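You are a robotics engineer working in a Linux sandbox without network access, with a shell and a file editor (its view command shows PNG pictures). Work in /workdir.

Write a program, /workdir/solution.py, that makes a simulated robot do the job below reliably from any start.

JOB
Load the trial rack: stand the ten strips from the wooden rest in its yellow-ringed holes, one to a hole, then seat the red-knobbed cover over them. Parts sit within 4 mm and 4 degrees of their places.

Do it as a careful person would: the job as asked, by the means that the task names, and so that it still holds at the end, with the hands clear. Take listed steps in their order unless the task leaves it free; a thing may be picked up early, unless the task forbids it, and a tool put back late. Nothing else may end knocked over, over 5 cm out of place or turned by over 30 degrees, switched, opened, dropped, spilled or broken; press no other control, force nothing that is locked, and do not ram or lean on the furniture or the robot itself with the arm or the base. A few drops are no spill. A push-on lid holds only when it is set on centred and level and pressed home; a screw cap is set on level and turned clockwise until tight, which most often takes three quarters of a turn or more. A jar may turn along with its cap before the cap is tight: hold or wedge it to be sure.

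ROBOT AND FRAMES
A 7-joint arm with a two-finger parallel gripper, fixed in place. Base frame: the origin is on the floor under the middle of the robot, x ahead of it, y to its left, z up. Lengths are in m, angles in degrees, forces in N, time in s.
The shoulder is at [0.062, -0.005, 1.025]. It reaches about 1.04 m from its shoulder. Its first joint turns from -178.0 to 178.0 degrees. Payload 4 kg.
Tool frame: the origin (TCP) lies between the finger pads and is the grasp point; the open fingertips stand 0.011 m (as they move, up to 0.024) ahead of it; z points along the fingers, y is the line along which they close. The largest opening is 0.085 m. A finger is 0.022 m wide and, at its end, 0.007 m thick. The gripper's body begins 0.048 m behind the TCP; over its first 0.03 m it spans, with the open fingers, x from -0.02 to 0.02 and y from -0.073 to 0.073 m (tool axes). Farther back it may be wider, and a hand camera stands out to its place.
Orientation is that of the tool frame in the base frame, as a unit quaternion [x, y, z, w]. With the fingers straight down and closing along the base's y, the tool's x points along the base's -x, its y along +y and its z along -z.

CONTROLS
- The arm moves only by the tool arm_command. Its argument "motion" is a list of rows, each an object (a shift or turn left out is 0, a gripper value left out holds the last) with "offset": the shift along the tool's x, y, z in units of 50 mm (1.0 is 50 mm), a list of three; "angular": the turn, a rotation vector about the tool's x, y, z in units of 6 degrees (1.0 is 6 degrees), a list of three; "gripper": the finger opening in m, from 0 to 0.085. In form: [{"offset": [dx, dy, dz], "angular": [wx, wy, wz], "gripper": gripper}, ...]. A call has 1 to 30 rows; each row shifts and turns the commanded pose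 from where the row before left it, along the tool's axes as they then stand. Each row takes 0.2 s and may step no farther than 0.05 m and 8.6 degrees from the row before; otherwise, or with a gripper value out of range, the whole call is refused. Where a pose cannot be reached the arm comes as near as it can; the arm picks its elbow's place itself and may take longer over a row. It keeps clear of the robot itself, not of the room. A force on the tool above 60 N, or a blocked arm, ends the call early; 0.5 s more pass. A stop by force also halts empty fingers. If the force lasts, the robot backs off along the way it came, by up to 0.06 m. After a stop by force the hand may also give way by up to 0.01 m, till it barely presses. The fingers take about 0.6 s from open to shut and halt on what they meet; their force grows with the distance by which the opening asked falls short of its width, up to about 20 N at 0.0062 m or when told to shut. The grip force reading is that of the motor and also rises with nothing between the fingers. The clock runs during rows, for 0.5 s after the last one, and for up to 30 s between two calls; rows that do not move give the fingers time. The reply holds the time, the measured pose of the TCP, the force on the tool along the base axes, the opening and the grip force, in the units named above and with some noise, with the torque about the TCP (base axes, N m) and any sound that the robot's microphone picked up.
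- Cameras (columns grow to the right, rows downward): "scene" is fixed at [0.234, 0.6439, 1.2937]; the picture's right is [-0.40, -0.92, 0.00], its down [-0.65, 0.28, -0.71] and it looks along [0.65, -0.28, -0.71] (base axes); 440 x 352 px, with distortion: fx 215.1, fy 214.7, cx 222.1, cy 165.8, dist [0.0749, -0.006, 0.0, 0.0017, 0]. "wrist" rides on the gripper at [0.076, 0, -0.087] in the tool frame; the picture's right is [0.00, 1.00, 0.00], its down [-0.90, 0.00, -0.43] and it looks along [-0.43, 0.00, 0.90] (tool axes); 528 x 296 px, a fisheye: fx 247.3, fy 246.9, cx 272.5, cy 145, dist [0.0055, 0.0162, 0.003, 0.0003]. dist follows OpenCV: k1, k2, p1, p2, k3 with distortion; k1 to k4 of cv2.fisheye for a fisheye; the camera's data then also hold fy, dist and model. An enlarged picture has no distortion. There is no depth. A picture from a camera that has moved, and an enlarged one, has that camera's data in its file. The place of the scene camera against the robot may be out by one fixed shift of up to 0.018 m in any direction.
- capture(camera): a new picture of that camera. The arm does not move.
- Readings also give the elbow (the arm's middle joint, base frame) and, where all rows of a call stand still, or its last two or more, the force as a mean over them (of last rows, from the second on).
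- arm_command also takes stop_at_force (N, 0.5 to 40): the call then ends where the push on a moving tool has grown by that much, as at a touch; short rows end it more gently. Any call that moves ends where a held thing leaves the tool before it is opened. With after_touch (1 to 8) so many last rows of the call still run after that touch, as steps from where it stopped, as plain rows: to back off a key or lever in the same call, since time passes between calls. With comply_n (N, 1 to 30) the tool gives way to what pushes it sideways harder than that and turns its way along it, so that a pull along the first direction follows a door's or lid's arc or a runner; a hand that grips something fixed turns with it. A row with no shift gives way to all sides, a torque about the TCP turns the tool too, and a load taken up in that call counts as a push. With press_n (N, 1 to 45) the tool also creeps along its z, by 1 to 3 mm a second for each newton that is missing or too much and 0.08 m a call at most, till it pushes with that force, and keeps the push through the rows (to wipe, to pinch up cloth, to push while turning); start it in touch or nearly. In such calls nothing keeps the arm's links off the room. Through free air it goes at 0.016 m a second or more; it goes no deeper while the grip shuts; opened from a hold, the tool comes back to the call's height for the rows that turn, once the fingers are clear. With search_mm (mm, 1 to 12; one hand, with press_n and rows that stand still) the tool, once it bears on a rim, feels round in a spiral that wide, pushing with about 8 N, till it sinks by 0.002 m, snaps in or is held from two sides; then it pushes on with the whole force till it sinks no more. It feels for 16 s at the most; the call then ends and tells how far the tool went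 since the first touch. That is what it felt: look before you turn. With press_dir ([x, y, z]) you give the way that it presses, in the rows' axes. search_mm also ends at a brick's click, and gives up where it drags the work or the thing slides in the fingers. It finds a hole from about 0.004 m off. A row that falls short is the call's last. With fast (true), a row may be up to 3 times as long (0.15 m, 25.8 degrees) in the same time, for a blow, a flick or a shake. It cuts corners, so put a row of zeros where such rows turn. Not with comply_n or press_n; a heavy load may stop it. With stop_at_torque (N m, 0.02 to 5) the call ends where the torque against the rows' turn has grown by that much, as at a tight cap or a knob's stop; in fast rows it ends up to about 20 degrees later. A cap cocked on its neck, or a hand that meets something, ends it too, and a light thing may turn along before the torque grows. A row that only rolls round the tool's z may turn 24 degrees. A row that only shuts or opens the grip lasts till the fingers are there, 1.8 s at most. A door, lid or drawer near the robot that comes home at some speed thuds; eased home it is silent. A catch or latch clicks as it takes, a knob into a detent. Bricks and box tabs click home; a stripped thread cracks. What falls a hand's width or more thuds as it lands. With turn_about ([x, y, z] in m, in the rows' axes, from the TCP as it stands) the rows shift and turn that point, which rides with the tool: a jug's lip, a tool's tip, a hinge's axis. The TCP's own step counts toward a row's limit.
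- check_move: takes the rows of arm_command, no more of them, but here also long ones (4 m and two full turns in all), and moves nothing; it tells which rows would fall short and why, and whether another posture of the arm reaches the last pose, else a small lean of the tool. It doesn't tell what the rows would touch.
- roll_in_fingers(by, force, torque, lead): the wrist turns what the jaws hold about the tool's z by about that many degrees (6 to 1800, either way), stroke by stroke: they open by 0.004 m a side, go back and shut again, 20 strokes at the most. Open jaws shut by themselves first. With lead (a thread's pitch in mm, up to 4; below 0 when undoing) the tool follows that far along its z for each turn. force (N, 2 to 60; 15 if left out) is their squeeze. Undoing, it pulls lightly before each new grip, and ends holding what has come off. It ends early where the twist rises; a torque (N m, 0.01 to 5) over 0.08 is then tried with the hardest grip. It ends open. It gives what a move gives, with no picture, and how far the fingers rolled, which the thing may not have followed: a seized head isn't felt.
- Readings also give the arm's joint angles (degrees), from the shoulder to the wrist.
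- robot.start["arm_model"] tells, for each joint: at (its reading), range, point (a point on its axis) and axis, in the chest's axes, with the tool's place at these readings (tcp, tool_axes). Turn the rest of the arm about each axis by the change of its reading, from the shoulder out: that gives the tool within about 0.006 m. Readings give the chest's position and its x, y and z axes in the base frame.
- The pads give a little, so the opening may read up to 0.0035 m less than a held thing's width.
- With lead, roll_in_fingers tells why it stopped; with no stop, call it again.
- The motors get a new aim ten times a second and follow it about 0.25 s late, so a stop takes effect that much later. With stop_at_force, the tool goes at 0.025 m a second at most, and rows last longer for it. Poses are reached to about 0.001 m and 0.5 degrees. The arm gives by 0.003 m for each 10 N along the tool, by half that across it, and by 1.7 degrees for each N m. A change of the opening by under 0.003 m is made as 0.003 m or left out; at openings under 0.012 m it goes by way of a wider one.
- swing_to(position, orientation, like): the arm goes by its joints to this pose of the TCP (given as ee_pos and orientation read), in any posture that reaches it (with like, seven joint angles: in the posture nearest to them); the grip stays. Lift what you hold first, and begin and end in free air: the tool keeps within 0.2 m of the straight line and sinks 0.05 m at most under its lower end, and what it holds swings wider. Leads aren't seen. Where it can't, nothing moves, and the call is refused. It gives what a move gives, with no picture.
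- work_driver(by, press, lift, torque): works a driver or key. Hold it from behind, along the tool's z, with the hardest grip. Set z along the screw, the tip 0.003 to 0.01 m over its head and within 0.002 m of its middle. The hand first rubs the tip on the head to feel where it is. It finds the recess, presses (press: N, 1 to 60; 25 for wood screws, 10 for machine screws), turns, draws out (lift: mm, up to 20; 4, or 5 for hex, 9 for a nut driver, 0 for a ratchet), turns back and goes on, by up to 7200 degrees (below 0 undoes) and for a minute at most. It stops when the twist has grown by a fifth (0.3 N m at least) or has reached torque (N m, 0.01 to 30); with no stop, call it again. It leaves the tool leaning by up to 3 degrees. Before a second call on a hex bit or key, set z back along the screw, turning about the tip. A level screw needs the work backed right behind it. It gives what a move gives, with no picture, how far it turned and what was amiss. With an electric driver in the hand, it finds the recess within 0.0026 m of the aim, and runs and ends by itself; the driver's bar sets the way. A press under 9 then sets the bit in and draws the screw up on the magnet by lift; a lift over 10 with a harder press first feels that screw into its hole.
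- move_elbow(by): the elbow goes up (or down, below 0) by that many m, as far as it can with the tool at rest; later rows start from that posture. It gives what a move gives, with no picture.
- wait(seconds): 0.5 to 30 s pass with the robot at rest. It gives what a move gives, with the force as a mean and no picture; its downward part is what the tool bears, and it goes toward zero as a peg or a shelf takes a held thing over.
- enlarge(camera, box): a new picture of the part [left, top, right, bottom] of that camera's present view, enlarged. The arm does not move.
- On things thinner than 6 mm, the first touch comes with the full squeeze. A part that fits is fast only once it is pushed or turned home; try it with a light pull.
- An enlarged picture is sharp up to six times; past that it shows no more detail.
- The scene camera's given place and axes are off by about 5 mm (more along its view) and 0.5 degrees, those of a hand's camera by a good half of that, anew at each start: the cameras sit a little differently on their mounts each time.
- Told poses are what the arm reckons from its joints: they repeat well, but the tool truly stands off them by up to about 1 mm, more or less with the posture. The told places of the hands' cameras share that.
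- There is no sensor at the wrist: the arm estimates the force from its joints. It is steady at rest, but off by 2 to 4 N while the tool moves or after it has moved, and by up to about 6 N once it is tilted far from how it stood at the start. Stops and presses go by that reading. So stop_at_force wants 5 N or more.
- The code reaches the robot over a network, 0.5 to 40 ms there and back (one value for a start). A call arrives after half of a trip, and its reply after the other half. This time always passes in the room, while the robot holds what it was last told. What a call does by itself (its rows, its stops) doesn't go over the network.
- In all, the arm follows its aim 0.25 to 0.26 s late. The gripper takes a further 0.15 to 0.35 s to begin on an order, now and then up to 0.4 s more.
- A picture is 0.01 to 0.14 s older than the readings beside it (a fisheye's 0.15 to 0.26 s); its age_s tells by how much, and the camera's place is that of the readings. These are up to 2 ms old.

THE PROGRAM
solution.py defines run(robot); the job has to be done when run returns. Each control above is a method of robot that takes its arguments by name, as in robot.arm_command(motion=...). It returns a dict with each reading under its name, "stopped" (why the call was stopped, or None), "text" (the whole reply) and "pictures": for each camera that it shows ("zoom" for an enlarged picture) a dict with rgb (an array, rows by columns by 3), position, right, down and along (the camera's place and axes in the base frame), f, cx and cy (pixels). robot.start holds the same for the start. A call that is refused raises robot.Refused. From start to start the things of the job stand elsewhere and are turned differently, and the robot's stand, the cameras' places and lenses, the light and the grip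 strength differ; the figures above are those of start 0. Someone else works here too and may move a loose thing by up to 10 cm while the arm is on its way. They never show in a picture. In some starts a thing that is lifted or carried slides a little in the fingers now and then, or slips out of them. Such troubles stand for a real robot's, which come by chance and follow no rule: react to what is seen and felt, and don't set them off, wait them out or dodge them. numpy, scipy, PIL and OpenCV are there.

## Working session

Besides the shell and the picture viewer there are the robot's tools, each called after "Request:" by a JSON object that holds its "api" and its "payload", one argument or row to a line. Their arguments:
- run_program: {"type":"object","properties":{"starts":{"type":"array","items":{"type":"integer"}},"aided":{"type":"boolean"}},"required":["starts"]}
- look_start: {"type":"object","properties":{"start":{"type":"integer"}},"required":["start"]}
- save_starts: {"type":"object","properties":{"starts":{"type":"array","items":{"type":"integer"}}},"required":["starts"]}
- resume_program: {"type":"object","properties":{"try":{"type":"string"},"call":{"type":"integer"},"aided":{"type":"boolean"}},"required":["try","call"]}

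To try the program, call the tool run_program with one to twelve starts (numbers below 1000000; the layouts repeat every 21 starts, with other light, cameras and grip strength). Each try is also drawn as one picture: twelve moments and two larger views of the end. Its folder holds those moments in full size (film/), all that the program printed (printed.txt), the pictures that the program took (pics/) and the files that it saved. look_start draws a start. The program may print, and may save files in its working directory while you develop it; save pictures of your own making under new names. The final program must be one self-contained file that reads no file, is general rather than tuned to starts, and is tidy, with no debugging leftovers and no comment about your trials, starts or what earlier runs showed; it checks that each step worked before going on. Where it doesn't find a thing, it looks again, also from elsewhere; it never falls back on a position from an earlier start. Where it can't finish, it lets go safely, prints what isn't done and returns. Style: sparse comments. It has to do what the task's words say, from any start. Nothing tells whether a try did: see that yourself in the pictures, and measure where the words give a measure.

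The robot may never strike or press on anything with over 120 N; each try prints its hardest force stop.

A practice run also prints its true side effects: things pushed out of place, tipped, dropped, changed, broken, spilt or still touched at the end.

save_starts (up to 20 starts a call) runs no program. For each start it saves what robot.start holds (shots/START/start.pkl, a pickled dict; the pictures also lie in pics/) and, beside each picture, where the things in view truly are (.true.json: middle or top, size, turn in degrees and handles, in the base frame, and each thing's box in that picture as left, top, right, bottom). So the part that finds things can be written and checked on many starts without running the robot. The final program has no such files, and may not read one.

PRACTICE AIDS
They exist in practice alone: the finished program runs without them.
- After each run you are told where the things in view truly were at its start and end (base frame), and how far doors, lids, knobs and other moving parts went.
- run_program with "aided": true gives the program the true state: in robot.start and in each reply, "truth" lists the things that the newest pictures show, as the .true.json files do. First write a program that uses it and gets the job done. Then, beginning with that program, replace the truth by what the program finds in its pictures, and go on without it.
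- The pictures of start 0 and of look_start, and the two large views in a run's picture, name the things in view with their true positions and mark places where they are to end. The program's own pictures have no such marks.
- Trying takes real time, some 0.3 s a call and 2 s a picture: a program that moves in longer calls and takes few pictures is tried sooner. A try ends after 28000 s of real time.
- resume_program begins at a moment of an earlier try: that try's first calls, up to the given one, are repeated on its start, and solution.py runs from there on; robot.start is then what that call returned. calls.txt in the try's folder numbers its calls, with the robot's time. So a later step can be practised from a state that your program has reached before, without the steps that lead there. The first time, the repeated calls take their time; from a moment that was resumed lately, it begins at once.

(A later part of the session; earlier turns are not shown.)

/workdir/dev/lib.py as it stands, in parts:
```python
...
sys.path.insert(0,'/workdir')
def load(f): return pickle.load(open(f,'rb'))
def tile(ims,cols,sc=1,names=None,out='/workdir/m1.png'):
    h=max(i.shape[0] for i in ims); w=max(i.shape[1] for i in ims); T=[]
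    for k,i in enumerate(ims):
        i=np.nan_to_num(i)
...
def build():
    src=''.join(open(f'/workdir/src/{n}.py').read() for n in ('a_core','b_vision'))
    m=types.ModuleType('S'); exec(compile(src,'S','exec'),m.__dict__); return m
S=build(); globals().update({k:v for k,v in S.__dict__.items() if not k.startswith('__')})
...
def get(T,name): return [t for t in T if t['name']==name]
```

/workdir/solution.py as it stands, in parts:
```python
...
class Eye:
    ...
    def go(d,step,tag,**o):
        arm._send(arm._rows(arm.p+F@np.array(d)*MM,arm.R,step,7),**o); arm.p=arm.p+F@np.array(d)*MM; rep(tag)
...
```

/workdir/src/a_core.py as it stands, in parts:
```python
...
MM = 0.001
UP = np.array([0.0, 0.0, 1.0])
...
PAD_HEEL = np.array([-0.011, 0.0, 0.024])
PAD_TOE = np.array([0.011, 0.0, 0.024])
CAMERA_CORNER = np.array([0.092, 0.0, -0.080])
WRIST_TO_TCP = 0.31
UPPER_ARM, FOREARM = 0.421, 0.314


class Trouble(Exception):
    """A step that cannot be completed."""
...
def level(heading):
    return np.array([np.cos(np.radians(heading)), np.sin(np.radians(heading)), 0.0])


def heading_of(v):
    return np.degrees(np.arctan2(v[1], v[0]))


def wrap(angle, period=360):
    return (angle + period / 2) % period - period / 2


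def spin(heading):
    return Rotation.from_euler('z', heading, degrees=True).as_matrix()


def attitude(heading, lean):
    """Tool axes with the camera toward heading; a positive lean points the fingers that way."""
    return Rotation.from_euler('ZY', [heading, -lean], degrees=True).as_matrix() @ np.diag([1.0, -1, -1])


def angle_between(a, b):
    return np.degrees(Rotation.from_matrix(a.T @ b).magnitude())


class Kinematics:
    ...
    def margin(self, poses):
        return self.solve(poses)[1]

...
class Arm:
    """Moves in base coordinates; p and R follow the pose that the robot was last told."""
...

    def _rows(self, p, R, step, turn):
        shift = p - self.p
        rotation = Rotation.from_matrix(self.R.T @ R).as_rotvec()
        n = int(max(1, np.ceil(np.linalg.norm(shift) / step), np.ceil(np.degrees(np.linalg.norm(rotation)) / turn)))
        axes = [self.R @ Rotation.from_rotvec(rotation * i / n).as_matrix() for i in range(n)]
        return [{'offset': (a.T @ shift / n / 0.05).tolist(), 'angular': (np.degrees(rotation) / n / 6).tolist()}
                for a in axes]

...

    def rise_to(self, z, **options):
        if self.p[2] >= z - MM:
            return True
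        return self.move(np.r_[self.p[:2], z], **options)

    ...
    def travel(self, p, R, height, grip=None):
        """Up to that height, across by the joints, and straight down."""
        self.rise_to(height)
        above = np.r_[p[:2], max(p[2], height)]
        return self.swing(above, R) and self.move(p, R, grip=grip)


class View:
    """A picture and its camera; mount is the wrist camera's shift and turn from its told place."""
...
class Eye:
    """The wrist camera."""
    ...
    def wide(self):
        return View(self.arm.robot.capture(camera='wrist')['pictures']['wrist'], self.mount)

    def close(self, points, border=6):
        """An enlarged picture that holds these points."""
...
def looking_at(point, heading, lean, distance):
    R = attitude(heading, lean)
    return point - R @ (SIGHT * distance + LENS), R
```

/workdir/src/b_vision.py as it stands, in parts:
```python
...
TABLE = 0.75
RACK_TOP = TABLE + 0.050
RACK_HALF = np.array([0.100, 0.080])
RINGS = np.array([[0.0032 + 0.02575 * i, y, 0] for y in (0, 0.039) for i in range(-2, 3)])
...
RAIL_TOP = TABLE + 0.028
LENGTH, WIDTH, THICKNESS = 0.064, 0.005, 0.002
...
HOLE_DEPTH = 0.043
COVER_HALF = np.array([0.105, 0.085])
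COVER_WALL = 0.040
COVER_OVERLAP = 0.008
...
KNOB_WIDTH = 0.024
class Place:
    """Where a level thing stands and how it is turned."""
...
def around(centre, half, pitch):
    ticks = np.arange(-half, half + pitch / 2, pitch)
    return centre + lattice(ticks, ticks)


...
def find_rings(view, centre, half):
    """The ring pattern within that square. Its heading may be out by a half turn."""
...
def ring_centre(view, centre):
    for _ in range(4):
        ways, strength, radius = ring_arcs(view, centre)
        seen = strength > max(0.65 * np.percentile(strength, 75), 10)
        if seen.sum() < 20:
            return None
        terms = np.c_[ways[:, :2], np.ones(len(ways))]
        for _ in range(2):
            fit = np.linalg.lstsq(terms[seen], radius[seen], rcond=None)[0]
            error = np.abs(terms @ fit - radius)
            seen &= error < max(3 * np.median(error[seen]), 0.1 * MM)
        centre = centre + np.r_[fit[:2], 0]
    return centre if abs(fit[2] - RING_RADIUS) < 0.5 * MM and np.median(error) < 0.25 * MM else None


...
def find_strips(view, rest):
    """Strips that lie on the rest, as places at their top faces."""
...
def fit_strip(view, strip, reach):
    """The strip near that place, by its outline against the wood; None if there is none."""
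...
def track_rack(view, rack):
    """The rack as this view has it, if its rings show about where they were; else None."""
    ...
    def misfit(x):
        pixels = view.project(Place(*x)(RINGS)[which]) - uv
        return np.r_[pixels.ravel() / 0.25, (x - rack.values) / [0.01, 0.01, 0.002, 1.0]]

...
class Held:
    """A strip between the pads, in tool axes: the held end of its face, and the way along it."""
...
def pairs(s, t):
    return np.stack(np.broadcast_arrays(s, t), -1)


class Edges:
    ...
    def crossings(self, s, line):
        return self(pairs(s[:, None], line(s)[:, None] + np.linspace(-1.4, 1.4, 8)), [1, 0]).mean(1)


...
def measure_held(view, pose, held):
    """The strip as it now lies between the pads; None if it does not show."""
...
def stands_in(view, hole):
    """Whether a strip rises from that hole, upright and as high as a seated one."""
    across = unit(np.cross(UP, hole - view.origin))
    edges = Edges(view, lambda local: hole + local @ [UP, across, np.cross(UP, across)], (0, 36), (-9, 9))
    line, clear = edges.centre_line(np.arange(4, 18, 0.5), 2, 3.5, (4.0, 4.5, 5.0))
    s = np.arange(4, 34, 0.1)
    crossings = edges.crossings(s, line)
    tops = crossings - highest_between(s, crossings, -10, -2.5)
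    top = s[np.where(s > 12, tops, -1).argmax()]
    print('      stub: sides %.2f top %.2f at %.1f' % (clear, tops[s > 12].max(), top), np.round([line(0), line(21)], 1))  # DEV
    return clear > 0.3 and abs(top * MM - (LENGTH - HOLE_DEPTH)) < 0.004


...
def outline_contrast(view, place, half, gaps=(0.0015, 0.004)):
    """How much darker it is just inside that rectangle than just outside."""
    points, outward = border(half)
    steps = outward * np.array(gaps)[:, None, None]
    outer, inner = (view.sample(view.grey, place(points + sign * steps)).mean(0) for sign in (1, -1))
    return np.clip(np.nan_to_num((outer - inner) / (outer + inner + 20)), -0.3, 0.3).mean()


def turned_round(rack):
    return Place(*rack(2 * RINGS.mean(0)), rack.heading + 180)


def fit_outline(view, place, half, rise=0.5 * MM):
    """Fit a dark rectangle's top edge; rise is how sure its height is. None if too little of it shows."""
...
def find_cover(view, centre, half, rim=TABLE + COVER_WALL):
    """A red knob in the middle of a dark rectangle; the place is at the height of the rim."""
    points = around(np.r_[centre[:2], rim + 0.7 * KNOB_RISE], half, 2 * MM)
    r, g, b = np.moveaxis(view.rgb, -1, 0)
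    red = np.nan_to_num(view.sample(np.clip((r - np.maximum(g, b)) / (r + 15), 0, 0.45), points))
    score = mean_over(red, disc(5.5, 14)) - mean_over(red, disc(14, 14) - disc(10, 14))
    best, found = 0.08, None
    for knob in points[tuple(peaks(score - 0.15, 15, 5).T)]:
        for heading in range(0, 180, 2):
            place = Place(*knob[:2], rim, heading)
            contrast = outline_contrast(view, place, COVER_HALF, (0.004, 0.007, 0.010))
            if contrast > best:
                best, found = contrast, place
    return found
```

```bash
cd /workdir && python3 - <<'EOF'
s=open('/workdir/src/b_vision.py').read()
s=s.replace("COVER_HALF = np.array([0.105, 0.085])","COVER_HALF = np.array([0.1044, 0.0844])")
s=s.replace("""        return self(pairs(s[:, None], line(s)[:, None] + np.linspace(-1.4, 1.4, 8)), [1, 0]).mean(1)""",
"""        return np.median(self(pairs(s[:, None], line(s)[:, None] + np.linspace(-1.5, 1.5, 9)), [1, 0]), 1)""")
s=s.replace("""    return clear > 0.3 and abs(top * MM - (LENGTH - HOLE_DEPTH)) < 0.004""","""    return clear > 0.42 and tops[s > 12].max() > 0.35 and abs(top * MM - (LENGTH - HOLE_DEPTH)) < 0.005""")
s=s.replace("best, found = 0.08, None","best, found = 0.02, None")
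s=s.replace("""(x - rack.values) / [0.01, 0.01, 0.002, 1.0]]""","""(x - expected) / [0.01, 0.01, 0.002, 1.0]]""")
s=s.replace("""        return None

    def misfit(x):
        pixels = view.project""","""        return None
    expected = np.r_[rack.centre[:2], RACK_TOP, rack.heading]

    def misfit(x):
        pixels = view.project""")
open('/workdir/src/b_vision.py','w').write(s)

s=open('/workdir/src/a_core.py').read()
a=s.index("    def _rows("); b=s.index("    def rise_to")
s=s[:a]+'''    def _rows(self, p, R, step, turn=7):
        """Rows from the pose last told to this one, which takes its place."""
        shift = p - self.p
        rotation = Rotation.from_matrix(self.R.T @ R).as_rotvec()
        n = int(max(1, np.ceil(np.linalg.norm(shift) / step), np.ceil(np.degrees(np.linalg.norm(rotation)) / turn)))
        axes = [self.R @ Rotation.from_rotvec(rotation * i / n).as_matrix() for i in range(n)]
        self.p, self.R = p, R
        return [{'offset': (a.T @ shift / n / 0.05).tolist(), 'angular': (np.degrees(rotation) / n / 6).tolist()}
                for a in axes]

    def _send(self, rows, **options):
        for i in range(0, len(rows), 30):
            self.reading = self.robot.arm_command(motion=rows[i:i + 30], **options)
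            if self.reading['stopped'] or 'out of reach' in self.reading['text']:
                note('   stopped:', self.reading['stopped'], self.reading['text'][:90].replace('\\n', ' '))  # DEV
                self.p, self.R = self.pose
                return False
        return True

    def _arrived(self):
        p, R = self.pose
        return np.linalg.norm(p - self.p) < 2.5 * MM and angle_between(R, self.R) < 1.2

    def move(self, p, R=None, step=0.035, turn=7, grip=None, settle=1):
        """Straight line through free air, then so many rows at rest. Tells whether the tool got there."""
        R = self.R if R is None else R
        for _ in range(2):
            rows = self._rows(p, R, step, turn) + [{}] * settle
            if grip is not None:
                rows[0]['gripper'] = grip
            if not self._send(rows):
                return False
            if self._arrived():
                return True
            note('   not arrived', np.round((self.pose[0] - p) / MM, 1), angle_between(self.pose[1], R))  # DEV
            self.p, self.R = self.pose
        return False

    def feel(self, legs, force):
        """Straight legs, each a place and its step, that end early at a touch. Tells whether they ran to their end."""
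        return self._send([row for p, step in legs for row in self._rows(p, self.R, step)], stop_at_force=force)

'''+s[b:]
s=s.replace("self.move(p, R, grip=grip)\n","self.move(p, R, grip=grip, settle=SETTLE)\n")
s=s.replace("UPPER_ARM, FOREARM = 0.421, 0.314\n","UPPER_ARM, FOREARM = 0.421, 0.314\nSETTLE = 4\n")
open('/workdir/src/a_core.py','w').write(s)
EOF
cat > src/c_task.py <<'EOF'


CARRY_HEIGHT = TABLE + 0.22
CLEAR_HEIGHT = TABLE + 0.34
WIDE, NARROW = 0.085, 0.013
SEATED_RIM = RACK_TOP - COVER_OVERLAP + COVER_WALL


def square(centre, half):
    return around(centre, half, 2 * half).reshape(-1, 3)


def strip_grasp(strip, lean):
    """The pads astride the strip's rear end, short of the rail."""
    R = attitude(strip.heading, lean)
    inset = 0.011 - 0.009 / np.tan(np.radians(lean))
    return strip([inset - LENGTH / 2, 0, -0.010]) - R @ PAD_HEEL, R


def knob_grasp(cover, heading, lean):
    R = attitude(heading, lean)
    p = cover([0, 0, 0.016]) - R @ [0, 0, 0.016]
    return p + UP * (cover.centre[2] + 0.005 - (p + R @ PAD_HEEL)[2]), R


def carried(pose, source, target):
    """The tool's pose when what it holds has gone from source to target."""
    turn = spin(target.heading - source.heading)
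    return target.centre + turn @ (pose[0] - source.centre), turn @ pose[1]


class Job:
    def __init__(self, robot):
        self.arm = Arm(robot)
        self.eye = Eye(self.arm)
        self.kinematics = self.arm.kinematics
        scene = View(robot.start['pictures']['scene'])
        sight = scene.axes[:, 2]
        self.bearing = self.kinematics.bearing(scene.origin + sight * min((TABLE - scene.origin[2]) / sight[2], 1.5))
        self.rack = self.rest = self.cover = self.approach = None
        self.strips, self.filled, self.covered = [], set(), False

    def require(self, done, failure):
        if not done:
            raise Trouble(failure)

    # Looking.

    def search(self, finder, name):
        """Look over the table from one bearing after another."""
        for offset in (0, 25, -25, 55, -55, 90, -90, 130, -130):
            bearing = self.bearing + offset
            p = np.r_[self.kinematics.shoulder[:2], CLEAR_HEIGHT + 0.03] + 0.47 * level(bearing)
            if self.arm.travel(p, attitude(bearing, 33), CLEAR_HEIGHT):
                view = self.eye.wide()
                self.rest = self.rest or find_rest(view, view.origin, 0.5)
                self.cover = self.cover or find_cover(view, view.origin, 0.5)
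                found = finder(view, view.origin, 0.5)
                if found:
                    return found
        raise Trouble(f'the {name} is not to be seen')

    def look_down(self, point, distance, half, height=CARRY_HEIGHT):
        poses = [looking_at(point, self.kinematics.bearing(point), lean, distance) for lean in (25, 30, 35, 15, 5)]
        pose = poses[np.minimum(self.kinematics.margin(poses), 5).argmax()]
        self.arm.travel(*pose, height)
        return self.eye.close(square(point, half))

    def find_rack(self):
        for attempt in range(4):
            if attempt or not self.rack:
                self.rack = self.search(find_rings, 'rack')
            view = self.look_down(self.rack(RINGS.mean(0)), 0.28, 0.13)
            rack = find_rings(view, self.rack.centre, 0.2)
            if rack:
                rack = max(rack, turned_round(rack), key=lambda r: outline_contrast(view, r, RACK_HALF, (0.004, 0.008)))
                rack = track_rack(view, rack)
            if rack and outline_contrast(view, rack, RACK_HALF, (0.004, 0.008)) > 0.08:
                self.rack, self.bearing = rack, self.kinematics.bearing(rack.centre)
                check('rack', rack)  # DEV
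                return view
        raise Trouble('the rings of the rack do not show')

    def find_rest(self):
        for attempt in range(4):
            if attempt or not self.rest:
                self.rest = self.search(find_rest, 'wooden rest')
            for _ in range(2):
                view = self.look_down(self.rest.centre + 0.02 * UP, 0.28, 0.13)
                aim, self.rest = self.rest, find_rest(view, self.rest.centre, 0.2)
                if not self.rest:
                    break
                if np.linalg.norm(self.rest.centre - aim.centre) < 0.025:
                    self.strips = find_strips(view, self.rest)
                    check('rest', self.rest, len(self.strips))  # DEV
                    return
        raise Trouble('the wooden rest does not show')

    def find_cover(self):
        for attempt in range(4):
            if attempt or not self.cover:
                self.cover = self.search(find_cover, 'cover')
            for _ in range(2):
                aim, self.cover = self.cover, self.sight_cover(self.cover)
                if not self.cover:
                    break
                if np.linalg.norm(self.cover.centre - aim.centre) < 0.025:
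                    check('cover', self.cover)  # DEV
                    return
        raise Trouble('the cover does not show')

    def sight_cover(self, expected):
        view = self.look_down(expected.centre, 0.29, 0.135, CLEAR_HEIGHT)
        cover = find_cover(view, expected.centre, 0.15, expected.centre[2])
        return cover and fit_outline(view, cover, COVER_HALF, 0.02)

    def calibrate(self):
        for _ in range(3):
            views = [self.find_rack()]
            self.rest = self.rest or self.search(find_rest, 'wooden rest')
            self.choose_approach()
            rings = self.rack(RINGS)
            for heading, lean in ((self.bearing - 0.4 * wrap(self.approach - self.bearing), 20), (self.approach, -25)):
                self.arm.travel(*looking_at(rings.mean(0), heading, lean, 0.22), CARRY_HEIGHT)
                views.append(self.eye.close(rings, 22))
            result = calibrate(views, self.rack)
            if result:
                self.eye.mount, self.rack = result
                note('mount', np.round(self.eye.mount * [1e3, 1e3, 1e3, 57.3, 57.3, 57.3], 2))  # DEV
                check('rack', self.rack)  # DEV
                return
        raise Trouble('the views of the rack do not agree')

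    # The strips.

    def choose_approach(self):
        """The side of the rack on which the hand stays while it holds a strip upright."""
        side = np.sign(wrap(self.kinematics.bearing(self.rest.centre) - self.bearing))
        headings = self.bearing + side * np.array([110, 120, 100, 130, 90, 145, 75, 160])
        corners = self.rack(RINGS[[0, 4, 5, 9]]) + 0.05 * UP
        margins = self.kinematics.margin([(p, attitude(h, lean)) for h in headings for p in corners for lean in (-45, -58)])
        self.approach = headings[np.minimum(margins.reshape(len(headings), -1).min(1), 12).argmax()]
        note('approach', round(self.approach - self.bearing), np.round(margins.reshape(len(headings), -1).min(1)))  # DEV

    def next_hole(self):
        """The free hole farthest from the hand, so that the hand never passes over a standing strip."""
        return min(set(range(len(RINGS))) - self.filled, key=lambda i: self.rack(RINGS[i]) @ level(self.approach))

    def next_strip(self):
        """The strip that can be taken with the steepest lean, headed away from the hand."""
        options = []
        for strip in self.strips:
            bearing = self.kinematics.bearing(strip.centre)
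            outward = Place(*strip.centre, bearing + wrap(strip.heading - bearing, 180))
            options += [(strip, outward, lean) for lean in (45, 42, 39, 36, 33, 30, 27)]
        poses = [strip_grasp(outward, lean) for _, outward, lean in options]
        margins = np.minimum(self.kinematics.margin(poses), self.kinematics.margin([(p + 0.04 * UP, R) for p, R in poses]))
        self.require(margins.max() > 3, 'the strips are out of reach')
        strip, outward, lean = max((o for o, m in zip(options, margins) if m > 3),
                                   key=lambda o: o[2] + np.linalg.norm(o[0].centre - self.kinematics.shoulder))
        self.strips.remove(strip)
        return outward, lean

    def holds_strip(self):
        return 0.0012 < self.arm.gap < 0.008

    def take_strip(self, expected, lean):
        arm = self.arm
        p, R = strip_grasp(expected, lean)
        if not arm.travel(p + 0.035 * UP, R, CARRY_HEIGHT, grip=NARROW):
            return None
        strip = fit_strip(self.eye.close(expected([[-0.042, 0, 0], [0.042, 0, 0]])), expected, 0.006)
        check('strip', strip, lean)  # DEV
        if not strip or np.linalg.norm(strip.centre - expected.centre) > 0.005:
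            return None
        p, R = strip_grasp(strip, lean)
        if not (arm.move(p + 0.022 * UP, R) and arm.feel([(p + 0.003 * UP, 0.005), (p, 0.0015)], 12)):
            return None
        arm.grip(0)
        if not self.holds_strip():
            arm.grip(NARROW)
            return None
        p, R = arm.pose
        end = (strip([-LENGTH / 2, 0, 0]) - p) @ R
        arm.rise_to(p[2] + 0.03, step=0.01)
        return Held(end * [1, 0, 1], level(strip.heading) @ R * [1, 0, 1])

    def upright(self, held, tip):
        R = attitude(self.approach, held.lean - 90)
        return tip - R @ held.tip, R

    def insertion_depth(self, p, R):
        """How far the tool may go down from this pose, at which the tip is level with the plate."""
        corner = p + R @ CAMERA_CORNER
        beside = np.any(np.abs((corner - self.rack.centre) @ spin(self.rack.heading))[:2] > RACK_HALF + 0.03)
        floor = RAIL_TOP + 0.008 if beside else RACK_TOP + 0.006
        return min((p + R @ PAD_TOE)[2] - RACK_TOP - 0.0025, corner[2] - floor, HOLE_DEPTH - 0.0005)

    def aim(self, held, number):
        """Over the hole, measure the strip and the rings in one picture; None for what does not show."""
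        p, R = self.arm.pose
        hole = self.rack(RINGS[number])
        rings = [ring for ring in self.rack(RINGS) if np.linalg.norm(ring - hole) < 0.03]
        view = self.eye.close([*(p + held([[-0.010, 0, 0], [0.075, 0, 0]]) @ R.T), *rings], 16)
        return measure_held(view, (p, R), held), track_rack(view, self.rack)

    def insert(self, held, number, dodge):
        """Lower the strip into its hole and let it go. At a touch the strip stays in the hand."""
        arm = self.arm
        hole = self.rack(RINGS[number])
        p, R = self.upright(held, hole + spin(self.approach) @ dodge)
        depth = self.insertion_depth(p, R)
        if not arm.move(p + 0.005 * UP, R, step=0.008, settle=2):
            return False
        if not arm.feel([(p - 0.004 * UP, 0.001), (p - (depth - 0.003) * UP, 0.004), (p - depth * UP, 0.0015)], 9):
            note('   touch at', round((p - arm.p)[2] / MM, 1), arm.reading['wrist_force'])  # DEV
            if p[2] - arm.p[2] < 0.004 or not self.holds_strip():
                return False
            if not arm.feel([(p - depth * UP, 0.002)], 12) and p[2] - arm.p[2] < min(depth, 0.038) - 0.004:
                return False
        note('   released at', round((p - arm.pose[0])[2] / MM, 1))  # DEV
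        arm.grip(NARROW)
        arm.move(arm.p + 0.055 * UP, step=0.012, settle=SETTLE)
        return True

    def stand(self, held):
        """Bring the held strip to the next hole. Tells whether it was let go there."""
        arm = self.arm
        dodges = [(0, 0, 0), (0, 0, 0), (1.3, 0, 0), (-1.3, 0, 0), (0, 0.9, 0), (0, -0.9, 0)]
        away = True
        for _ in range(12):
            number = self.next_hole()
            pose = self.upright(held, self.rack(RINGS[number]) + 0.026 * UP)
            if away:
                arm.travel(*pose, CARRY_HEIGHT)
            else:
                arm.rise_to(pose[0][2], step=0.008)
                arm.move(*pose, settle=SETTLE)
            if not self.holds_strip():
                return False
            measured, rack = self.aim(held, number)
            away = rack is None
            if away:
                self.find_rack()
                self.choose_approach()
                continue
            self.rack = rack
            if not measured:
                continue
            drift, held = np.linalg.norm(measured.tip - held.tip), measured
            check('held', held, arm.pose, self.rack(RINGS[number]))  # DEV
            if drift > 0.004:
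                continue
            if self.insert(held, number, np.array(dodges.pop(0)) * MM):
                if self.stands(number):
                    self.filled.add(number)
                return True
            if not dodges:
                break
        raise Trouble('a strip does not go into its hole')

    def stands(self, number):
        for shift in (0, 0.012, -0.024):
            if shift:
                self.arm.move(self.arm.p + shift * level(self.approach + 90), settle=SETTLE)
            view = self.eye.close(square(self.rack(RINGS[number]) + 0.01 * UP, 0.022), 10)
            if stands_in(view, (track_rack(view, self.rack) or self.rack)(RINGS[number])):
                return True
        return False

    def load_strips(self):
        for _ in range(2 * len(RINGS)):
            if not self.strips:
                self.arm.rise_to(CARRY_HEIGHT, grip=WIDE)
                self.find_rest()
                self.require(self.strips, 'no strip is left on the rest')
            held = self.take_strip(*self.next_strip())
            if not held:
                self.strips = []
            elif not self.stand(held):
                note('LOST', self.arm.pose[0])  # DEV
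                self.strips = []
            if len(self.filled) == len(RINGS):
                return
        raise Trouble('the strips do not stay in the hand')

    # The cover.

    def cover_route(self, source, target):
        """Places of the cover: up, back toward the robot and so clear of what stands behind it, across, and over target."""
        height = max(source.centre[2] + 0.02, RACK_TOP + 0.045 + COVER_WALL)
        back = [place.centre[:2] - 0.05 * level(self.kinematics.bearing(place.centre))[:2] for place in (source, target)]
        spots = [source.centre[:2], back[0], np.mean(back, 0), back[1], target.centre[:2]]
        headings = [source.heading] * 3 + [target.heading] * 2
        return [Place(*spot, height, heading) for spot, heading in zip(spots, headings)]

    def take_cover(self, target):
        """Grip the knob so that the hand also reaches the target, which is returned as the cover will be turned."""
        arm, cover = self.arm, self.cover
        here, there = (self.kinematics.bearing(place.centre) for place in (cover, target))
        twist = wrap(target.heading - cover.heading - (there - here), 180)
        target = Place(*target.centre, cover.heading + there - here + twist)
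        route = [cover, *self.cover_route(cover, target), target]
        grips = [(here - share * twist, lean) for lean in (15, 22, 30) for share in (0.5, 0.25, 0)]
        margins = self.kinematics.margin([carried(knob_grasp(cover, *grip), cover, place) for grip in grips for place in route])
        grip = grips[np.minimum(margins.reshape(len(grips), -1).min(1), 6).argmax()]
        note('cover grip', round(twist), np.round([grip[0] - here, grip[1]]), np.round(margins.reshape(len(grips), -1).min(1)))  # DEV
        p, R = knob_grasp(cover, *grip)
        if not arm.move(p + 0.06 * UP, R, grip=0.05, settle=SETTLE):
            return None
        cover = fit_outline(self.eye.wide(), cover, COVER_HALF)
        check('cover', cover)  # DEV
        if not cover or np.linalg.norm(cover.centre - self.cover.centre) > 0.006:
            return None
        p, R = knob_grasp(cover, *grip)
        if not (arm.move(p + 0.03 * UP) and arm.feel([(p, 0.004)], 12)):
            return None
        arm.grip(0)
        if not self.holds_cover():
            arm.grip(0.05)
            return None
        self.cover = cover
        return target

    def holds_cover(self):
        return abs(self.arm.gap - KNOB_WIDTH) < 0.005

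    def move_cover(self, place, step=0.025, settle=1):
        pose = carried((self.arm.p, self.arm.R), self.cover, place)
        self.cover = place
        return self.arm.move(*pose, step=step, turn=5, settle=settle) and self.holds_cover()

    def lower_cover(self, target):
        """Measure the cover in the hand and lower it until it bears. Tells whether that was at the target's height."""
        arm = self.arm
        for rise in (self.cover.centre[2] - target.centre[2], COVER_OVERLAP + 0.008):
            if not self.move_cover(Place(*(target.centre + rise * UP), target.heading), 0.012, SETTLE):
                return False
            self.cover = fit_outline(self.eye.wide(), self.cover, COVER_HALF, 0.01) or self.cover
            check('cover', self.cover)  # DEV
        self.move_cover(Place(*(target.centre + (COVER_OVERLAP + 0.004) * UP), target.heading), 0.012, 2)
        start = arm.p
        arm.feel([(start - (COVER_OVERLAP + 0.011) * UP, 0.0015)], 12)
        self.cover = Place(*(self.cover.centre + arm.pose[0] - start), self.cover.heading)
        note('   cover bears at', round((self.cover.centre - target.centre)[2] / MM, 1), arm.reading['wrist_force'])  # DEV
        return self.cover.centre[2] < target.centre[2] + 0.003

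    def carry_cover(self, target):
        return all(self.move_cover(place) for place in self.cover_route(self.cover, target)) and self.lower_cover(target)

    def release_cover(self):
        self.arm.grip(0.05)
        self.arm.move(self.arm.p + 0.05 * UP, step=0.012)
        self.arm.rise_to(CARRY_HEIGHT, grip=WIDE)

    def seat_cover(self):
        self.arm.rise_to(CARRY_HEIGHT, grip=WIDE)
        for _ in range(4):
            self.find_rack()
            self.find_cover()
            home = self.cover
            seat = self.take_cover(Place(*self.rack.centre[:2], SEATED_RIM, self.rack.heading))
            if not seat:
                self.arm.rise_to(CLEAR_HEIGHT, grip=WIDE)
                continue
            if self.carry_cover(seat):
                self.release_cover()
                self.cover = self.sight_cover(seat) or seat
                check('cover', self.cover, np.round((self.cover.centre - seat.centre) / MM, 1))  # DEV
                off = self.cover.centre - seat.centre
                self.covered = abs(off[2]) < 0.003 and np.linalg.norm(off[:2]) < 0.005
                if self.covered:
                    return
                home = self.take_cover(home)
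            if self.holds_cover():
                self.carry_cover(home)
            self.release_cover()
            self.arm.rise_to(CLEAR_HEIGHT)
        raise Trouble('the cover does not seat')


def run(robot):
    job = Job(robot)
    try:
        job.calibrate()
        job.load_strips()
        job.seat_cover()
    except Trouble as trouble:
        print(f'Not done: {trouble}. {len(job.filled)} of {len(RINGS)} strips stand; the cover is not seated.')
    job.arm.rise_to(CARRY_HEIGHT)
EOF
cat > src/z_dev.py <<'EOF'


import pickle, builtins, traceback, time
_S = {'log': [], 'truth': None, 'n': 0, 'robot': None, 'clock': 0}
np.set_printoptions(precision=2, suppress=True, linewidth=200)
def note(*a):
    _S['log'].append(f"{_S['clock']:6.1f} " + ' '.join(str(x) for x in a))
def print(*a):
    note(*a)
    if not str(a[0]).startswith('   '): builtins.print(*a)
def _near(name, p):
    T = [t for t in (_S['truth'] or []) if t['name'] == name]
    return min(T, key=lambda t: np.linalg.norm(np.array(t['centre'])[:2] - p[:2]) + 0.3 * abs(t['centre'][2] - p[2])) if T else None
def check(kind, thing, *a):
    if thing is None: return note(kind, 'NONE', *a)
    if kind == 'held':
        (p, R), hole = a; mid = p + R @ thing([0.032, 0, -0.001]); t = _near('test strip', mid)
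        F = spin(heading_of(R[:, 0]))
        return note('held lean %.1f' % thing.lean, 'tip-hole', (p + R @ thing.tip - hole) @ F / MM, t and ('err', (mid - t['centre']) @ F / MM, t['tilt']))
    name, dz, dy = {'rack': ('trial rack', 0.025, 0), 'rest': ('wooden rest', -0.006, 90), 'cover': ('trial cover', 0.0075, 0), 'strip': ('test strip', 0.001, 0)}[kind]
    t = _near(name, thing.centre)
    note(kind, np.round(thing.centre / MM), round(thing.heading, 1), *a, t and ('err', (thing.centre - t['centre'] - dz * UP) / MM, round(wrap(thing.heading - t['yaw'] - dy, 180), 1), t['tilt']))
_run = run
def run(robot):
    known = {}
    def wrapper(name):
        f = getattr(robot, name)
        def g(**k):
            r = f(**k); _S['n'] += 1; _S['clock'] = r.get('clock', _S['clock'])
            if name in ('capture', 'enlarge'):
                _S['truth'] = r.get('truth'); fr = traceback.extract_stack(limit=6); tag = [x.name for x in fr if x.name not in ('g', 'close', 'wide', 'look_down')][-1]
                pic = dict(r['pictures']['zoom' if name == 'enlarge' else k['camera']]); job = _S.get('job')
                pic['rgb'] = cv2.imencode('.png', np.asarray(pic['rgb'], np.uint8))[1]
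                pickle.dump(dict(picture=pic, truth=_S['truth'], pose=job.arm.pose, mount=job.eye.mount, rack=job.rack and job.rack.values, args=_S.get('args')), open(f"v{_S['n']:03d}_{tag}.pkl", 'wb'))
                for t in _S['truth'] or []:
                    if t['name'] in ('trial rack', 'wooden rest', 'trial cover'):
                        o = known.get(t['name'])
                        if o and np.linalg.norm(np.subtract(o['centre'], t['centre'])) > 0.0025 and not (t['name'] == 'trial cover' and t['centre'][2] > 0.79): note('MOVED', t['name'], o['centre'], o['yaw'], t['centre'], t['yaw'])
                        known[t['name']] = t
                note(f"  [{_S['n']} {tag}]")
            elif 'sound' in r['text'] or 'heard' in r['text']: note('SOUND', [l for l in r['text'].split('\n') if 'sound' in l or 'heard' in l])
            return r
        setattr(robot, name, g)
    for n in ('capture', 'enlarge', 'arm_command', 'swing_to'): wrapper(n)
    oi = Job.__init__
    def init(self, r): oi(self, r); _S['job'] = self
    Job.__init__ = init
    oa = Job.aim
    def aim(self, held, number): _S['args'] = (held.end, held.along, number); return oa(self, held, number)
    Job.aim = aim
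    try: _run(robot)
    except Exception: note(traceback.format_exc()); raise
    finally:
        j = _S.get('job'); note('END filled', j and len(j.filled), 'covered', j and j.covered)
        open('log.txt', 'w').write('\n'.join(_S['log']) + '\n')
EOF
cat > build.sh <<'EOF'
#!/bin/bash
# build.sh dev | final
cd /workdir
if [ "$1" = final ]; then cat src/a_core.py src/b_vision.py src/c_task.py | grep -v '# DEV$' > solution.py
else cat src/a_core.py src/b_vision.py src/c_task.py src/z_dev.py > solution.py; fi
python3 -m py_compile solution.py && wc -l solution.py
EOF
chmod +x build.sh && ./build.sh dev
python3 - <<'EOF'
s=open('/workdir/dev/lib.py').read()
s=s.replace("def load(f): return pickle.load(open(f,'rb'))","""def load(f):
    d=pickle.load(open(f,'rb'))
    if isinstance(d,dict) and 'picture' in d and np.ndim(d['picture']['rgb'])<3: d['picture']['rgb']=cv2.imdecode(d['picture']['rgb'],1)
    return d""").replace("('a_core','b_vision')","('a_core','b_vision','c_task')").replace("m=types.ModuleType('S');","m=types.ModuleType('S'); m.note=print; m.check=lambda *a:None;")
open('/workdir/dev/lib.py','w').write(s)
EOF
```

```text
1105 solution.py
```

Request:
{"api": "run_program", "payload": {
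  "starts": [1,12],
  "aided": true
}}

```text
start 1: the program ran to its end; ended at 445 s after 237 calls; force stops 0; side effects: none; picture: runs/014_start1/film.png
truly, at the start (base frame, m): trial rack middle [0.692, 0.111, 0.775], turned 102.0 degrees; test strip middle [0.66, -0.055, 0.779], turned -6.0 degrees; test strip middle [0.654, -0.083, 0.779], turned -9.0 degrees; test strip middle [0.648, -0.11, 0.779], turned -9.0 degrees; test strip middle [0.646, -0.138, 0.779], turned -11.0 degrees; test strip middle [0.64, -0.166, 0.779], turned -5.0 degrees; test strip middle [0.758, -0.069, 0.779], turned -9.0 degrees; test strip middle [0.753, -0.096, 0.779], turned -5.0 degrees; test strip middle [0.752, -0.124, 0.779], turned -6.0 degrees; test strip middle [0.745, -0.152, 0.779], turned -8.0 degrees; test strip middle [0.743, -0.18, 0.779], turned -10.0 degrees; trial cover middle [0.606, 0.37, 0.782], turned 98.0 degrees; flask cup middle [0.82, 0.425, 0.982], turned 90.0 degrees; vacuum flask middle [0.82, 0.425, 0.876], turned 90.0 degrees
truly, at the end (base frame, m): trial rack middle [0.692, 0.111, 0.775], turned 102.0 degrees; test strip middle [0.665, 0.055, 0.789], turned 75.0 degrees; test strip middle [0.659, 0.08, 0.789], turned 22.0 degrees; test strip middle [0.654, 0.105, 0.789], turned 22.0 degrees; test strip middle [0.648, 0.13, 0.789], turned 22.0 degrees; trial cover middle [0.692, 0.11, 0.824], turned 102.0 degrees; spare strip middle [0.846, 0.195, 0.755], turned 91.0 degrees; spare strip middle [0.856, 0.207, 0.755], turned 93.0 degrees; wooden rest middle [0.7, -0.117, 0.764], turned -98.0 degrees; top-up tub middle [0.88, 0.2, 0.775], turned 88.0 degrees; spare strip middle [0.866, 0.206, 0.755], turned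 90.0 degrees; spare strip middle [0.876, 0.208, 0.755], turned 93.0 degrees; spare strip middle [0.886, 0.193, 0.755], turned 92.0 degrees; spare strip middle [0.895, 0.182, 0.755], turned 90.0 degrees; flask cup middle [0.82, 0.425, 0.982], turned 90.0 degrees; spare strip middle [0.905, 0.189, 0.755], turned 89.0 degrees

start 12: the program ran to its end; ended at 430 s after 224 calls; force stops 0; side effects: none; picture: runs/014_start12/film.png
truly, at the start (base frame, m): trial rack middle [0.564, 0.127, 0.775], turned -76.0 degrees; test strip middle [0.546, -0.044, 0.779], turned -22.0 degrees; test strip middle [0.534, -0.069, 0.779], turned -25.0 degrees; test strip middle [0.52, -0.094, 0.779], turned -24.0 degrees; test strip middle [0.51, -0.12, 0.779], turned -26.0 degrees; test strip middle [0.497, -0.145, 0.779], turned -21.0 degrees; test strip middle [0.592, -0.186, 0.779], turned -26.0 degrees; trial cover middle [0.598, 0.403, 0.782], turned 98.0 degrees; wooden rest middle [0.568, -0.115, 0.764], turned -114.0 degrees
truly, at the end (base frame, m): trial rack middle [0.564, 0.127, 0.775], turned -76.0 degrees; test strip middle [0.608, 0.108, 0.789], turned 171.0 degrees; test strip middle [0.614, 0.084, 0.789], turned -93.0 degrees; test strip middle [0.59, 0.183, 0.789], turned 171.0 degrees; test strip middle [0.596, 0.159, 0.789], turned 171.0 degrees; test strip middle [0.602, 0.133, 0.789], turned 171.0 degrees; trial cover middle [0.563, 0.126, 0.824], turned 104.0 degrees; wooden rest middle [0.568, -0.115, 0.764], turned -114.0 degrees; spare strip middle [0.816, 0.256, 0.755], turned 90.0 degrees; top-up tub middle [0.83, 0.25, 0.775], turned 88.0 degrees; spare strip middle [0.826, 0.258, 0.755], turned 93.0 degrees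; spare strip middle [0.836, 0.243, 0.755], turned 92.0 degrees; spare strip middle [0.845, 0.232, 0.755], turned 90.0 degrees; flask cup middle [0.77, 0.475, 0.982], turned 90.0 degrees; spare strip middle [0.855, 0.239, 0.755], turned 89.0 degrees; spare strip middle [0.865, 0.236, 0.755], turned 87.0 degrees
```

```bash
cd /workdir && cat src/a_core.py && cat build.sh
```

```text
"""Stand ten strips in the ringed holes of the trial rack, then seat the cover."""
from functools import cached_property

import cv2
import numpy as np
from scipy import ndimage
from scipy.optimize import least_squares
from scipy.spatial.transform import Rotation

MM = 0.001
UP = np.array([0.0, 0.0, 1.0])

# The hand, in tool axes.
LENS = np.array([0.0768, 0.0, -0.087])
SIGHT = np.array([-0.43, 0.0, 0.903])
PAD_HEEL = np.array([-0.011, 0.0, 0.024])
PAD_TOE = np.array([0.011, 0.0, 0.024])
CAMERA_CORNER = np.array([0.092, 0.0, -0.080])
WRIST_TO_TCP = 0.31
UPPER_ARM, FOREARM = 0.421, 0.314
SETTLE = 4


class Trouble(Exception):
    """A step that cannot be completed."""


def unit(v):
    return v / np.linalg.norm(v, axis=-1, keepdims=True)


def level(heading):
    return np.array([np.cos(np.radians(heading)), np.sin(np.radians(heading)), 0.0])


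def heading_of(v):
    return np.degrees(np.arctan2(v[1], v[0]))


def wrap(angle, period=360):
    return (angle + period / 2) % period - period / 2


def spin(heading):
    return Rotation.from_euler('z', heading, degrees=True).as_matrix()


def attitude(heading, lean):
    """Tool axes with the camera toward heading; a positive lean points the fingers that way."""
    return Rotation.from_euler('ZY', [heading, -lean], degrees=True).as_matrix() @ np.diag([1.0, -1, -1])


def angle_between(a, b):
    return np.degrees(Rotation.from_matrix(a.T @ b).magnitude())


class Kinematics:
    """The arm's model, for choosing reachable poses and their postures."""

    def __init__(self, start):
        model = start['arm_model']
        axes, origin = np.array(start['chest axes']).T, np.array(start['chest position'])
        self.zero = np.radians(model['at'])
        self.low, self.high = np.radians(model['range']).T
        self.points = np.array(model['point']) @ axes.T + origin
        self.axes = unit(np.array(model['axis']) @ axes.T)
        self.tcp = axes @ model['tcp'] + origin
        self.tool = Rotation.from_matrix(axes @ np.array(model['tool_axes']).T).as_matrix()
        self.shoulder = np.r_[self.points[0, :2], self.points[1, 2]]

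    def forward(self, q):
        n = len(q)
        rot, shift = np.tile(np.eye(3), (n, 1, 1)), np.zeros((n, 3))
        points, axes = np.empty((n, 7, 3)), np.empty((n, 7, 3))
        for j in range(7):
            points[:, j], axes[:, j] = rot @ self.points[j] + shift, rot @ self.axes[j]
            rot = rot @ Rotation.from_rotvec(np.outer(q[:, j] - self.zero[j], self.axes[j])).as_matrix()
            shift = points[:, j] - rot @ self.points[j]
        return rot @ self.tcp + shift, rot @ self.tool, points, axes

    def _descend(self, p, R, q):
        for k in range(36):
            pos, rot, points, axes = self.forward(q)
            error = np.hstack([p - pos, 0.3 * Rotation.from_matrix(R @ rot.transpose(0, 2, 1)).as_rotvec()])
            J = np.concatenate([np.cross(axes, pos[:, None] - points), 0.3 * axes], 2).transpose(0, 2, 1)
            inverse = J.transpose(0, 2, 1) @ np.linalg.inv(J @ J.transpose(0, 2, 1) + 2e-4 * np.eye(6))
            step = (inverse @ error[..., None])[..., 0]
            if k < 28:
                pull = np.exp((self.low - q) / 0.25) - np.exp((q - self.high) / 0.25)
                pull[:, 2] -= 0.3 * q[:, 2]
                step += pull - (inverse @ J @ pull[..., None])[..., 0]
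            step *= np.minimum(1, 0.4 / (np.abs(step).max(1, keepdims=True) + 1e-9))
            q = np.clip(q + step, self.low, self.high)
        miss = np.linalg.norm(error, axis=1)
        margin = np.degrees(np.minimum(q - self.low, self.high - q)).min(1)
        return np.degrees(q), np.where(miss < 2 * MM, margin, -miss / MM)

    def solve(self, poses):
        """Elbow-up joint angles for each pose, and their margin to the limits (negative: out of reach)."""
        p, R = (np.array(part) for part in zip(*poses))
        wrist = p - WRIST_TO_TCP * R[:, :, 2] - self.shoulder
        far = np.linalg.norm(wrist, axis=1)
        d = np.clip(far, 0.25, 0.73)
        q = np.zeros((len(p), 7))
        q[:, 0] = np.arctan2(wrist[:, 1], wrist[:, 0])
        q[:, 1] = np.arccos(wrist[:, 2] / far) - np.arccos((d**2 + UPPER_ARM**2 - FOREARM**2) / (2 * UPPER_ARM * d))
        q[:, 3] = np.arccos((d**2 - UPPER_ARM**2 - FOREARM**2) / (2 * UPPER_ARM * FOREARM))
        trials = []
        for bend in (1.0, -0.7):
            q[:, 5] = bend
            trials.append(self._descend(p, R, q))
        (q1, m1), (q2, m2) = trials
        second = (m2 > m1 + 3) | ((m2 > m1 - 3) & (np.abs(q2[:, 4]) < np.abs(q1[:, 4])))
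        return np.where(second[:, None], q2, q1), np.where(second, m2, m1)

    def margin(self, poses):
        return self.solve(poses)[1]

    def bearing(self, point):
        return heading_of(point - self.shoulder)


class Arm:
    """Moves in base coordinates; p and R follow the pose that the robot was last told."""

    def __init__(self, robot):
        self.robot = robot
        self.kinematics = Kinematics(robot.start)
        self.reading = robot.start
        self.p, self.R = self.pose

    @property
    def pose(self):
        return np.array(self.reading['ee_pos']), Rotation.from_quat(self.reading['orientation']).as_matrix()

    @property
    def gap(self):
        return self.reading['finger_gap']

    def _rows(self, p, R, step, turn=7):
        """Rows from the pose last told to this one, which takes its place."""
        shift = p - self.p
        rotation = Rotation.from_matrix(self.R.T @ R).as_rotvec()
        n = int(max(1, np.ceil(np.linalg.norm(shift) / step), np.ceil(np.degrees(np.linalg.norm(rotation)) / turn)))
        axes = [self.R @ Rotation.from_rotvec(rotation * i / n).as_matrix() for i in range(n)]
        self.p, self.R = p, R
        return [{'offset': (a.T @ shift / n / 0.05).tolist(), 'angular': (np.degrees(rotation) / n / 6).tolist()}
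                for a in axes]

    def _send(self, rows, **options):
        for i in range(0, len(rows), 30):
            self.reading = self.robot.arm_command(motion=rows[i:i + 30], **options)
            if self.reading['stopped'] or 'out of reach' in self.reading['text']:
                note('   stopped:', self.reading['stopped'], self.reading['text'][:90].replace('\n', ' '))  # DEV
                self.p, self.R = self.pose
                return False
        return True

    def _arrived(self):
        p, R = self.pose
        return np.linalg.norm(p - self.p) < 2.5 * MM and angle_between(R, self.R) < 1.2

    def move(self, p, R=None, step=0.035, turn=7, grip=None, settle=1):
        """Straight line through free air, then so many rows at rest. Tells whether the tool got there."""
        R = self.R if R is None else R
        for _ in range(2):
            rows = self._rows(p, R, step, turn) + [{}] * settle
            if grip is not None:
                rows[0]['gripper'] = grip
            if not self._send(rows):
                return False
            if self._arrived():
                return True
            note('   not arrived', np.round((self.pose[0] - p) / MM, 1), angle_between(self.pose[1], R))  # DEV
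            self.p, self.R = self.pose
        return False

    def feel(self, legs, force):
        """Straight legs, each a place and its step, that end early at a touch. Tells whether they ran to their end."""
        return self._send([row for p, step in legs for row in self._rows(p, self.R, step)], stop_at_force=force)

    def rise_to(self, z, **options):
        if self.p[2] >= z - MM:
            return True
        return self.move(np.r_[self.p[:2], z], **options)

    def grip(self, gap):
        self._send([{'gripper': gap}])

    def swing(self, p, R):
        q, _ = self.kinematics.solve([(p, R)])
        try:
            self.reading = self.robot.swing_to(position=p.tolist(), like=q[0].tolist(),
                                               orientation=Rotation.from_matrix(R).as_quat().tolist())
        except self.robot.Refused:
            return self.move(p, R)
        self.p, self.R = p, R
        if self.reading['stopped'] or not self._arrived():
            self.p, self.R = self.pose
            return self.move(p, R)
        return True

    def travel(self, p, R, height, grip=None):
        """Up to that height, across by the joints, and straight down."""
        self.rise_to(height)
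        above = np.r_[p[:2], max(p[2], height)]
        return self.swing(above, R) and self.move(p, R, grip=grip, settle=SETTLE)


class View:
    """A picture and its camera; mount is the wrist camera's shift and turn from its told place."""

    def __init__(self, picture, mount=np.zeros(6)):
        self.picture = picture
        axes = np.column_stack([picture[k] for k in ('right', 'down', 'along')])
        self.origin = picture['position'] + axes @ mount[:3]
        self.axes = axes @ Rotation.from_rotvec(mount[3:]).as_matrix()

    @cached_property
    def rgb(self):
        return np.asarray(self.picture['rgb'], np.float32)

    @cached_property
    def grey(self):
        return self.rgb.mean(2)

    def project(self, points):
        return project(self.picture, (points - self.origin) @ self.axes)

    def sample(self, image, points):
        """Values of an image of this view at 3-d points; nan where they are out of sight."""
        u, v = np.moveaxis(self.project(points), -1, 0)
        if image.ndim == 3:
            return np.stack([self.sample(image[..., c], points) for c in range(image.shape[2])], -1)
        return ndimage.map_coordinates(image, [v, u], order=1, cval=np.nan)


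def project(picture, local):
    x, y, z = np.moveaxis(local, -1, 0)
    r = np.hypot(x, y) + 1e-12
    model = picture.get('model')
    if model == 'fisheye':
        t = np.arctan2(r, z)
        scale = t * np.polyval([*picture['dist'][::-1], 1], t**2) / r
    else:
        scale = 1 / np.maximum(z, 1e-6)
        if model:
            scale = scale * np.polyval([*picture['dist'][1::-1], 1], np.minimum(r * scale, 2.5)**2)
    return np.stack([picture['cx'] + picture['f'] * scale * x,
                     picture['cy'] + picture.get('fy', picture['f']) * scale * y], -1)


class Eye:
    """The wrist camera."""

    def __init__(self, arm):
        self.arm = arm
        self.mount = np.zeros(6)
        self.lens = arm.robot.start['pictures']['wrist']
        p, R = arm.pose
        first = View(self.lens)
        self.offset, self.axes = R.T @ (first.origin - p), R.T @ first.axes

    def wide(self):
        return View(self.arm.robot.capture(camera='wrist')['pictures']['wrist'], self.mount)

    def close(self, points, border=6):
        """An enlarged picture that holds these points."""
        p, R = self.arm.pose
        uv = project(self.lens, ((np.array(points) - p) @ R - self.offset) @ self.axes)
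        height, width = self.lens['rgb'].shape[:2]
        half = int(np.clip(np.ptp(uv, axis=0).max() / 2 + border, 44, height // 2))
        u, v = np.clip((uv.min(0) + uv.max(0)) / 2, half, [width - half, height - half]).astype(int).tolist()
        reply = self.arm.robot.enlarge(camera='wrist', box=[u - half, v - half, u + half, v + half])
        return View(reply['pictures']['zoom'], self.mount)


def looking_at(point, heading, lean, distance):
    R = attitude(heading, lean)
    return point - R @ (SIGHT * distance + LENS), R
#!/bin/bash
# build.sh dev | final
cd /workdir
if [ "$1" = final ]; then cat src/a_core.py src/b_vision.py src/c_task.py | grep -v '# DEV$' > solution.py
else cat src/a_core.py src/b_vision.py src/c_task.py src/z_dev.py > solution.py; fi
python3 -m py_compile solution.py && wc -l solution.py
```

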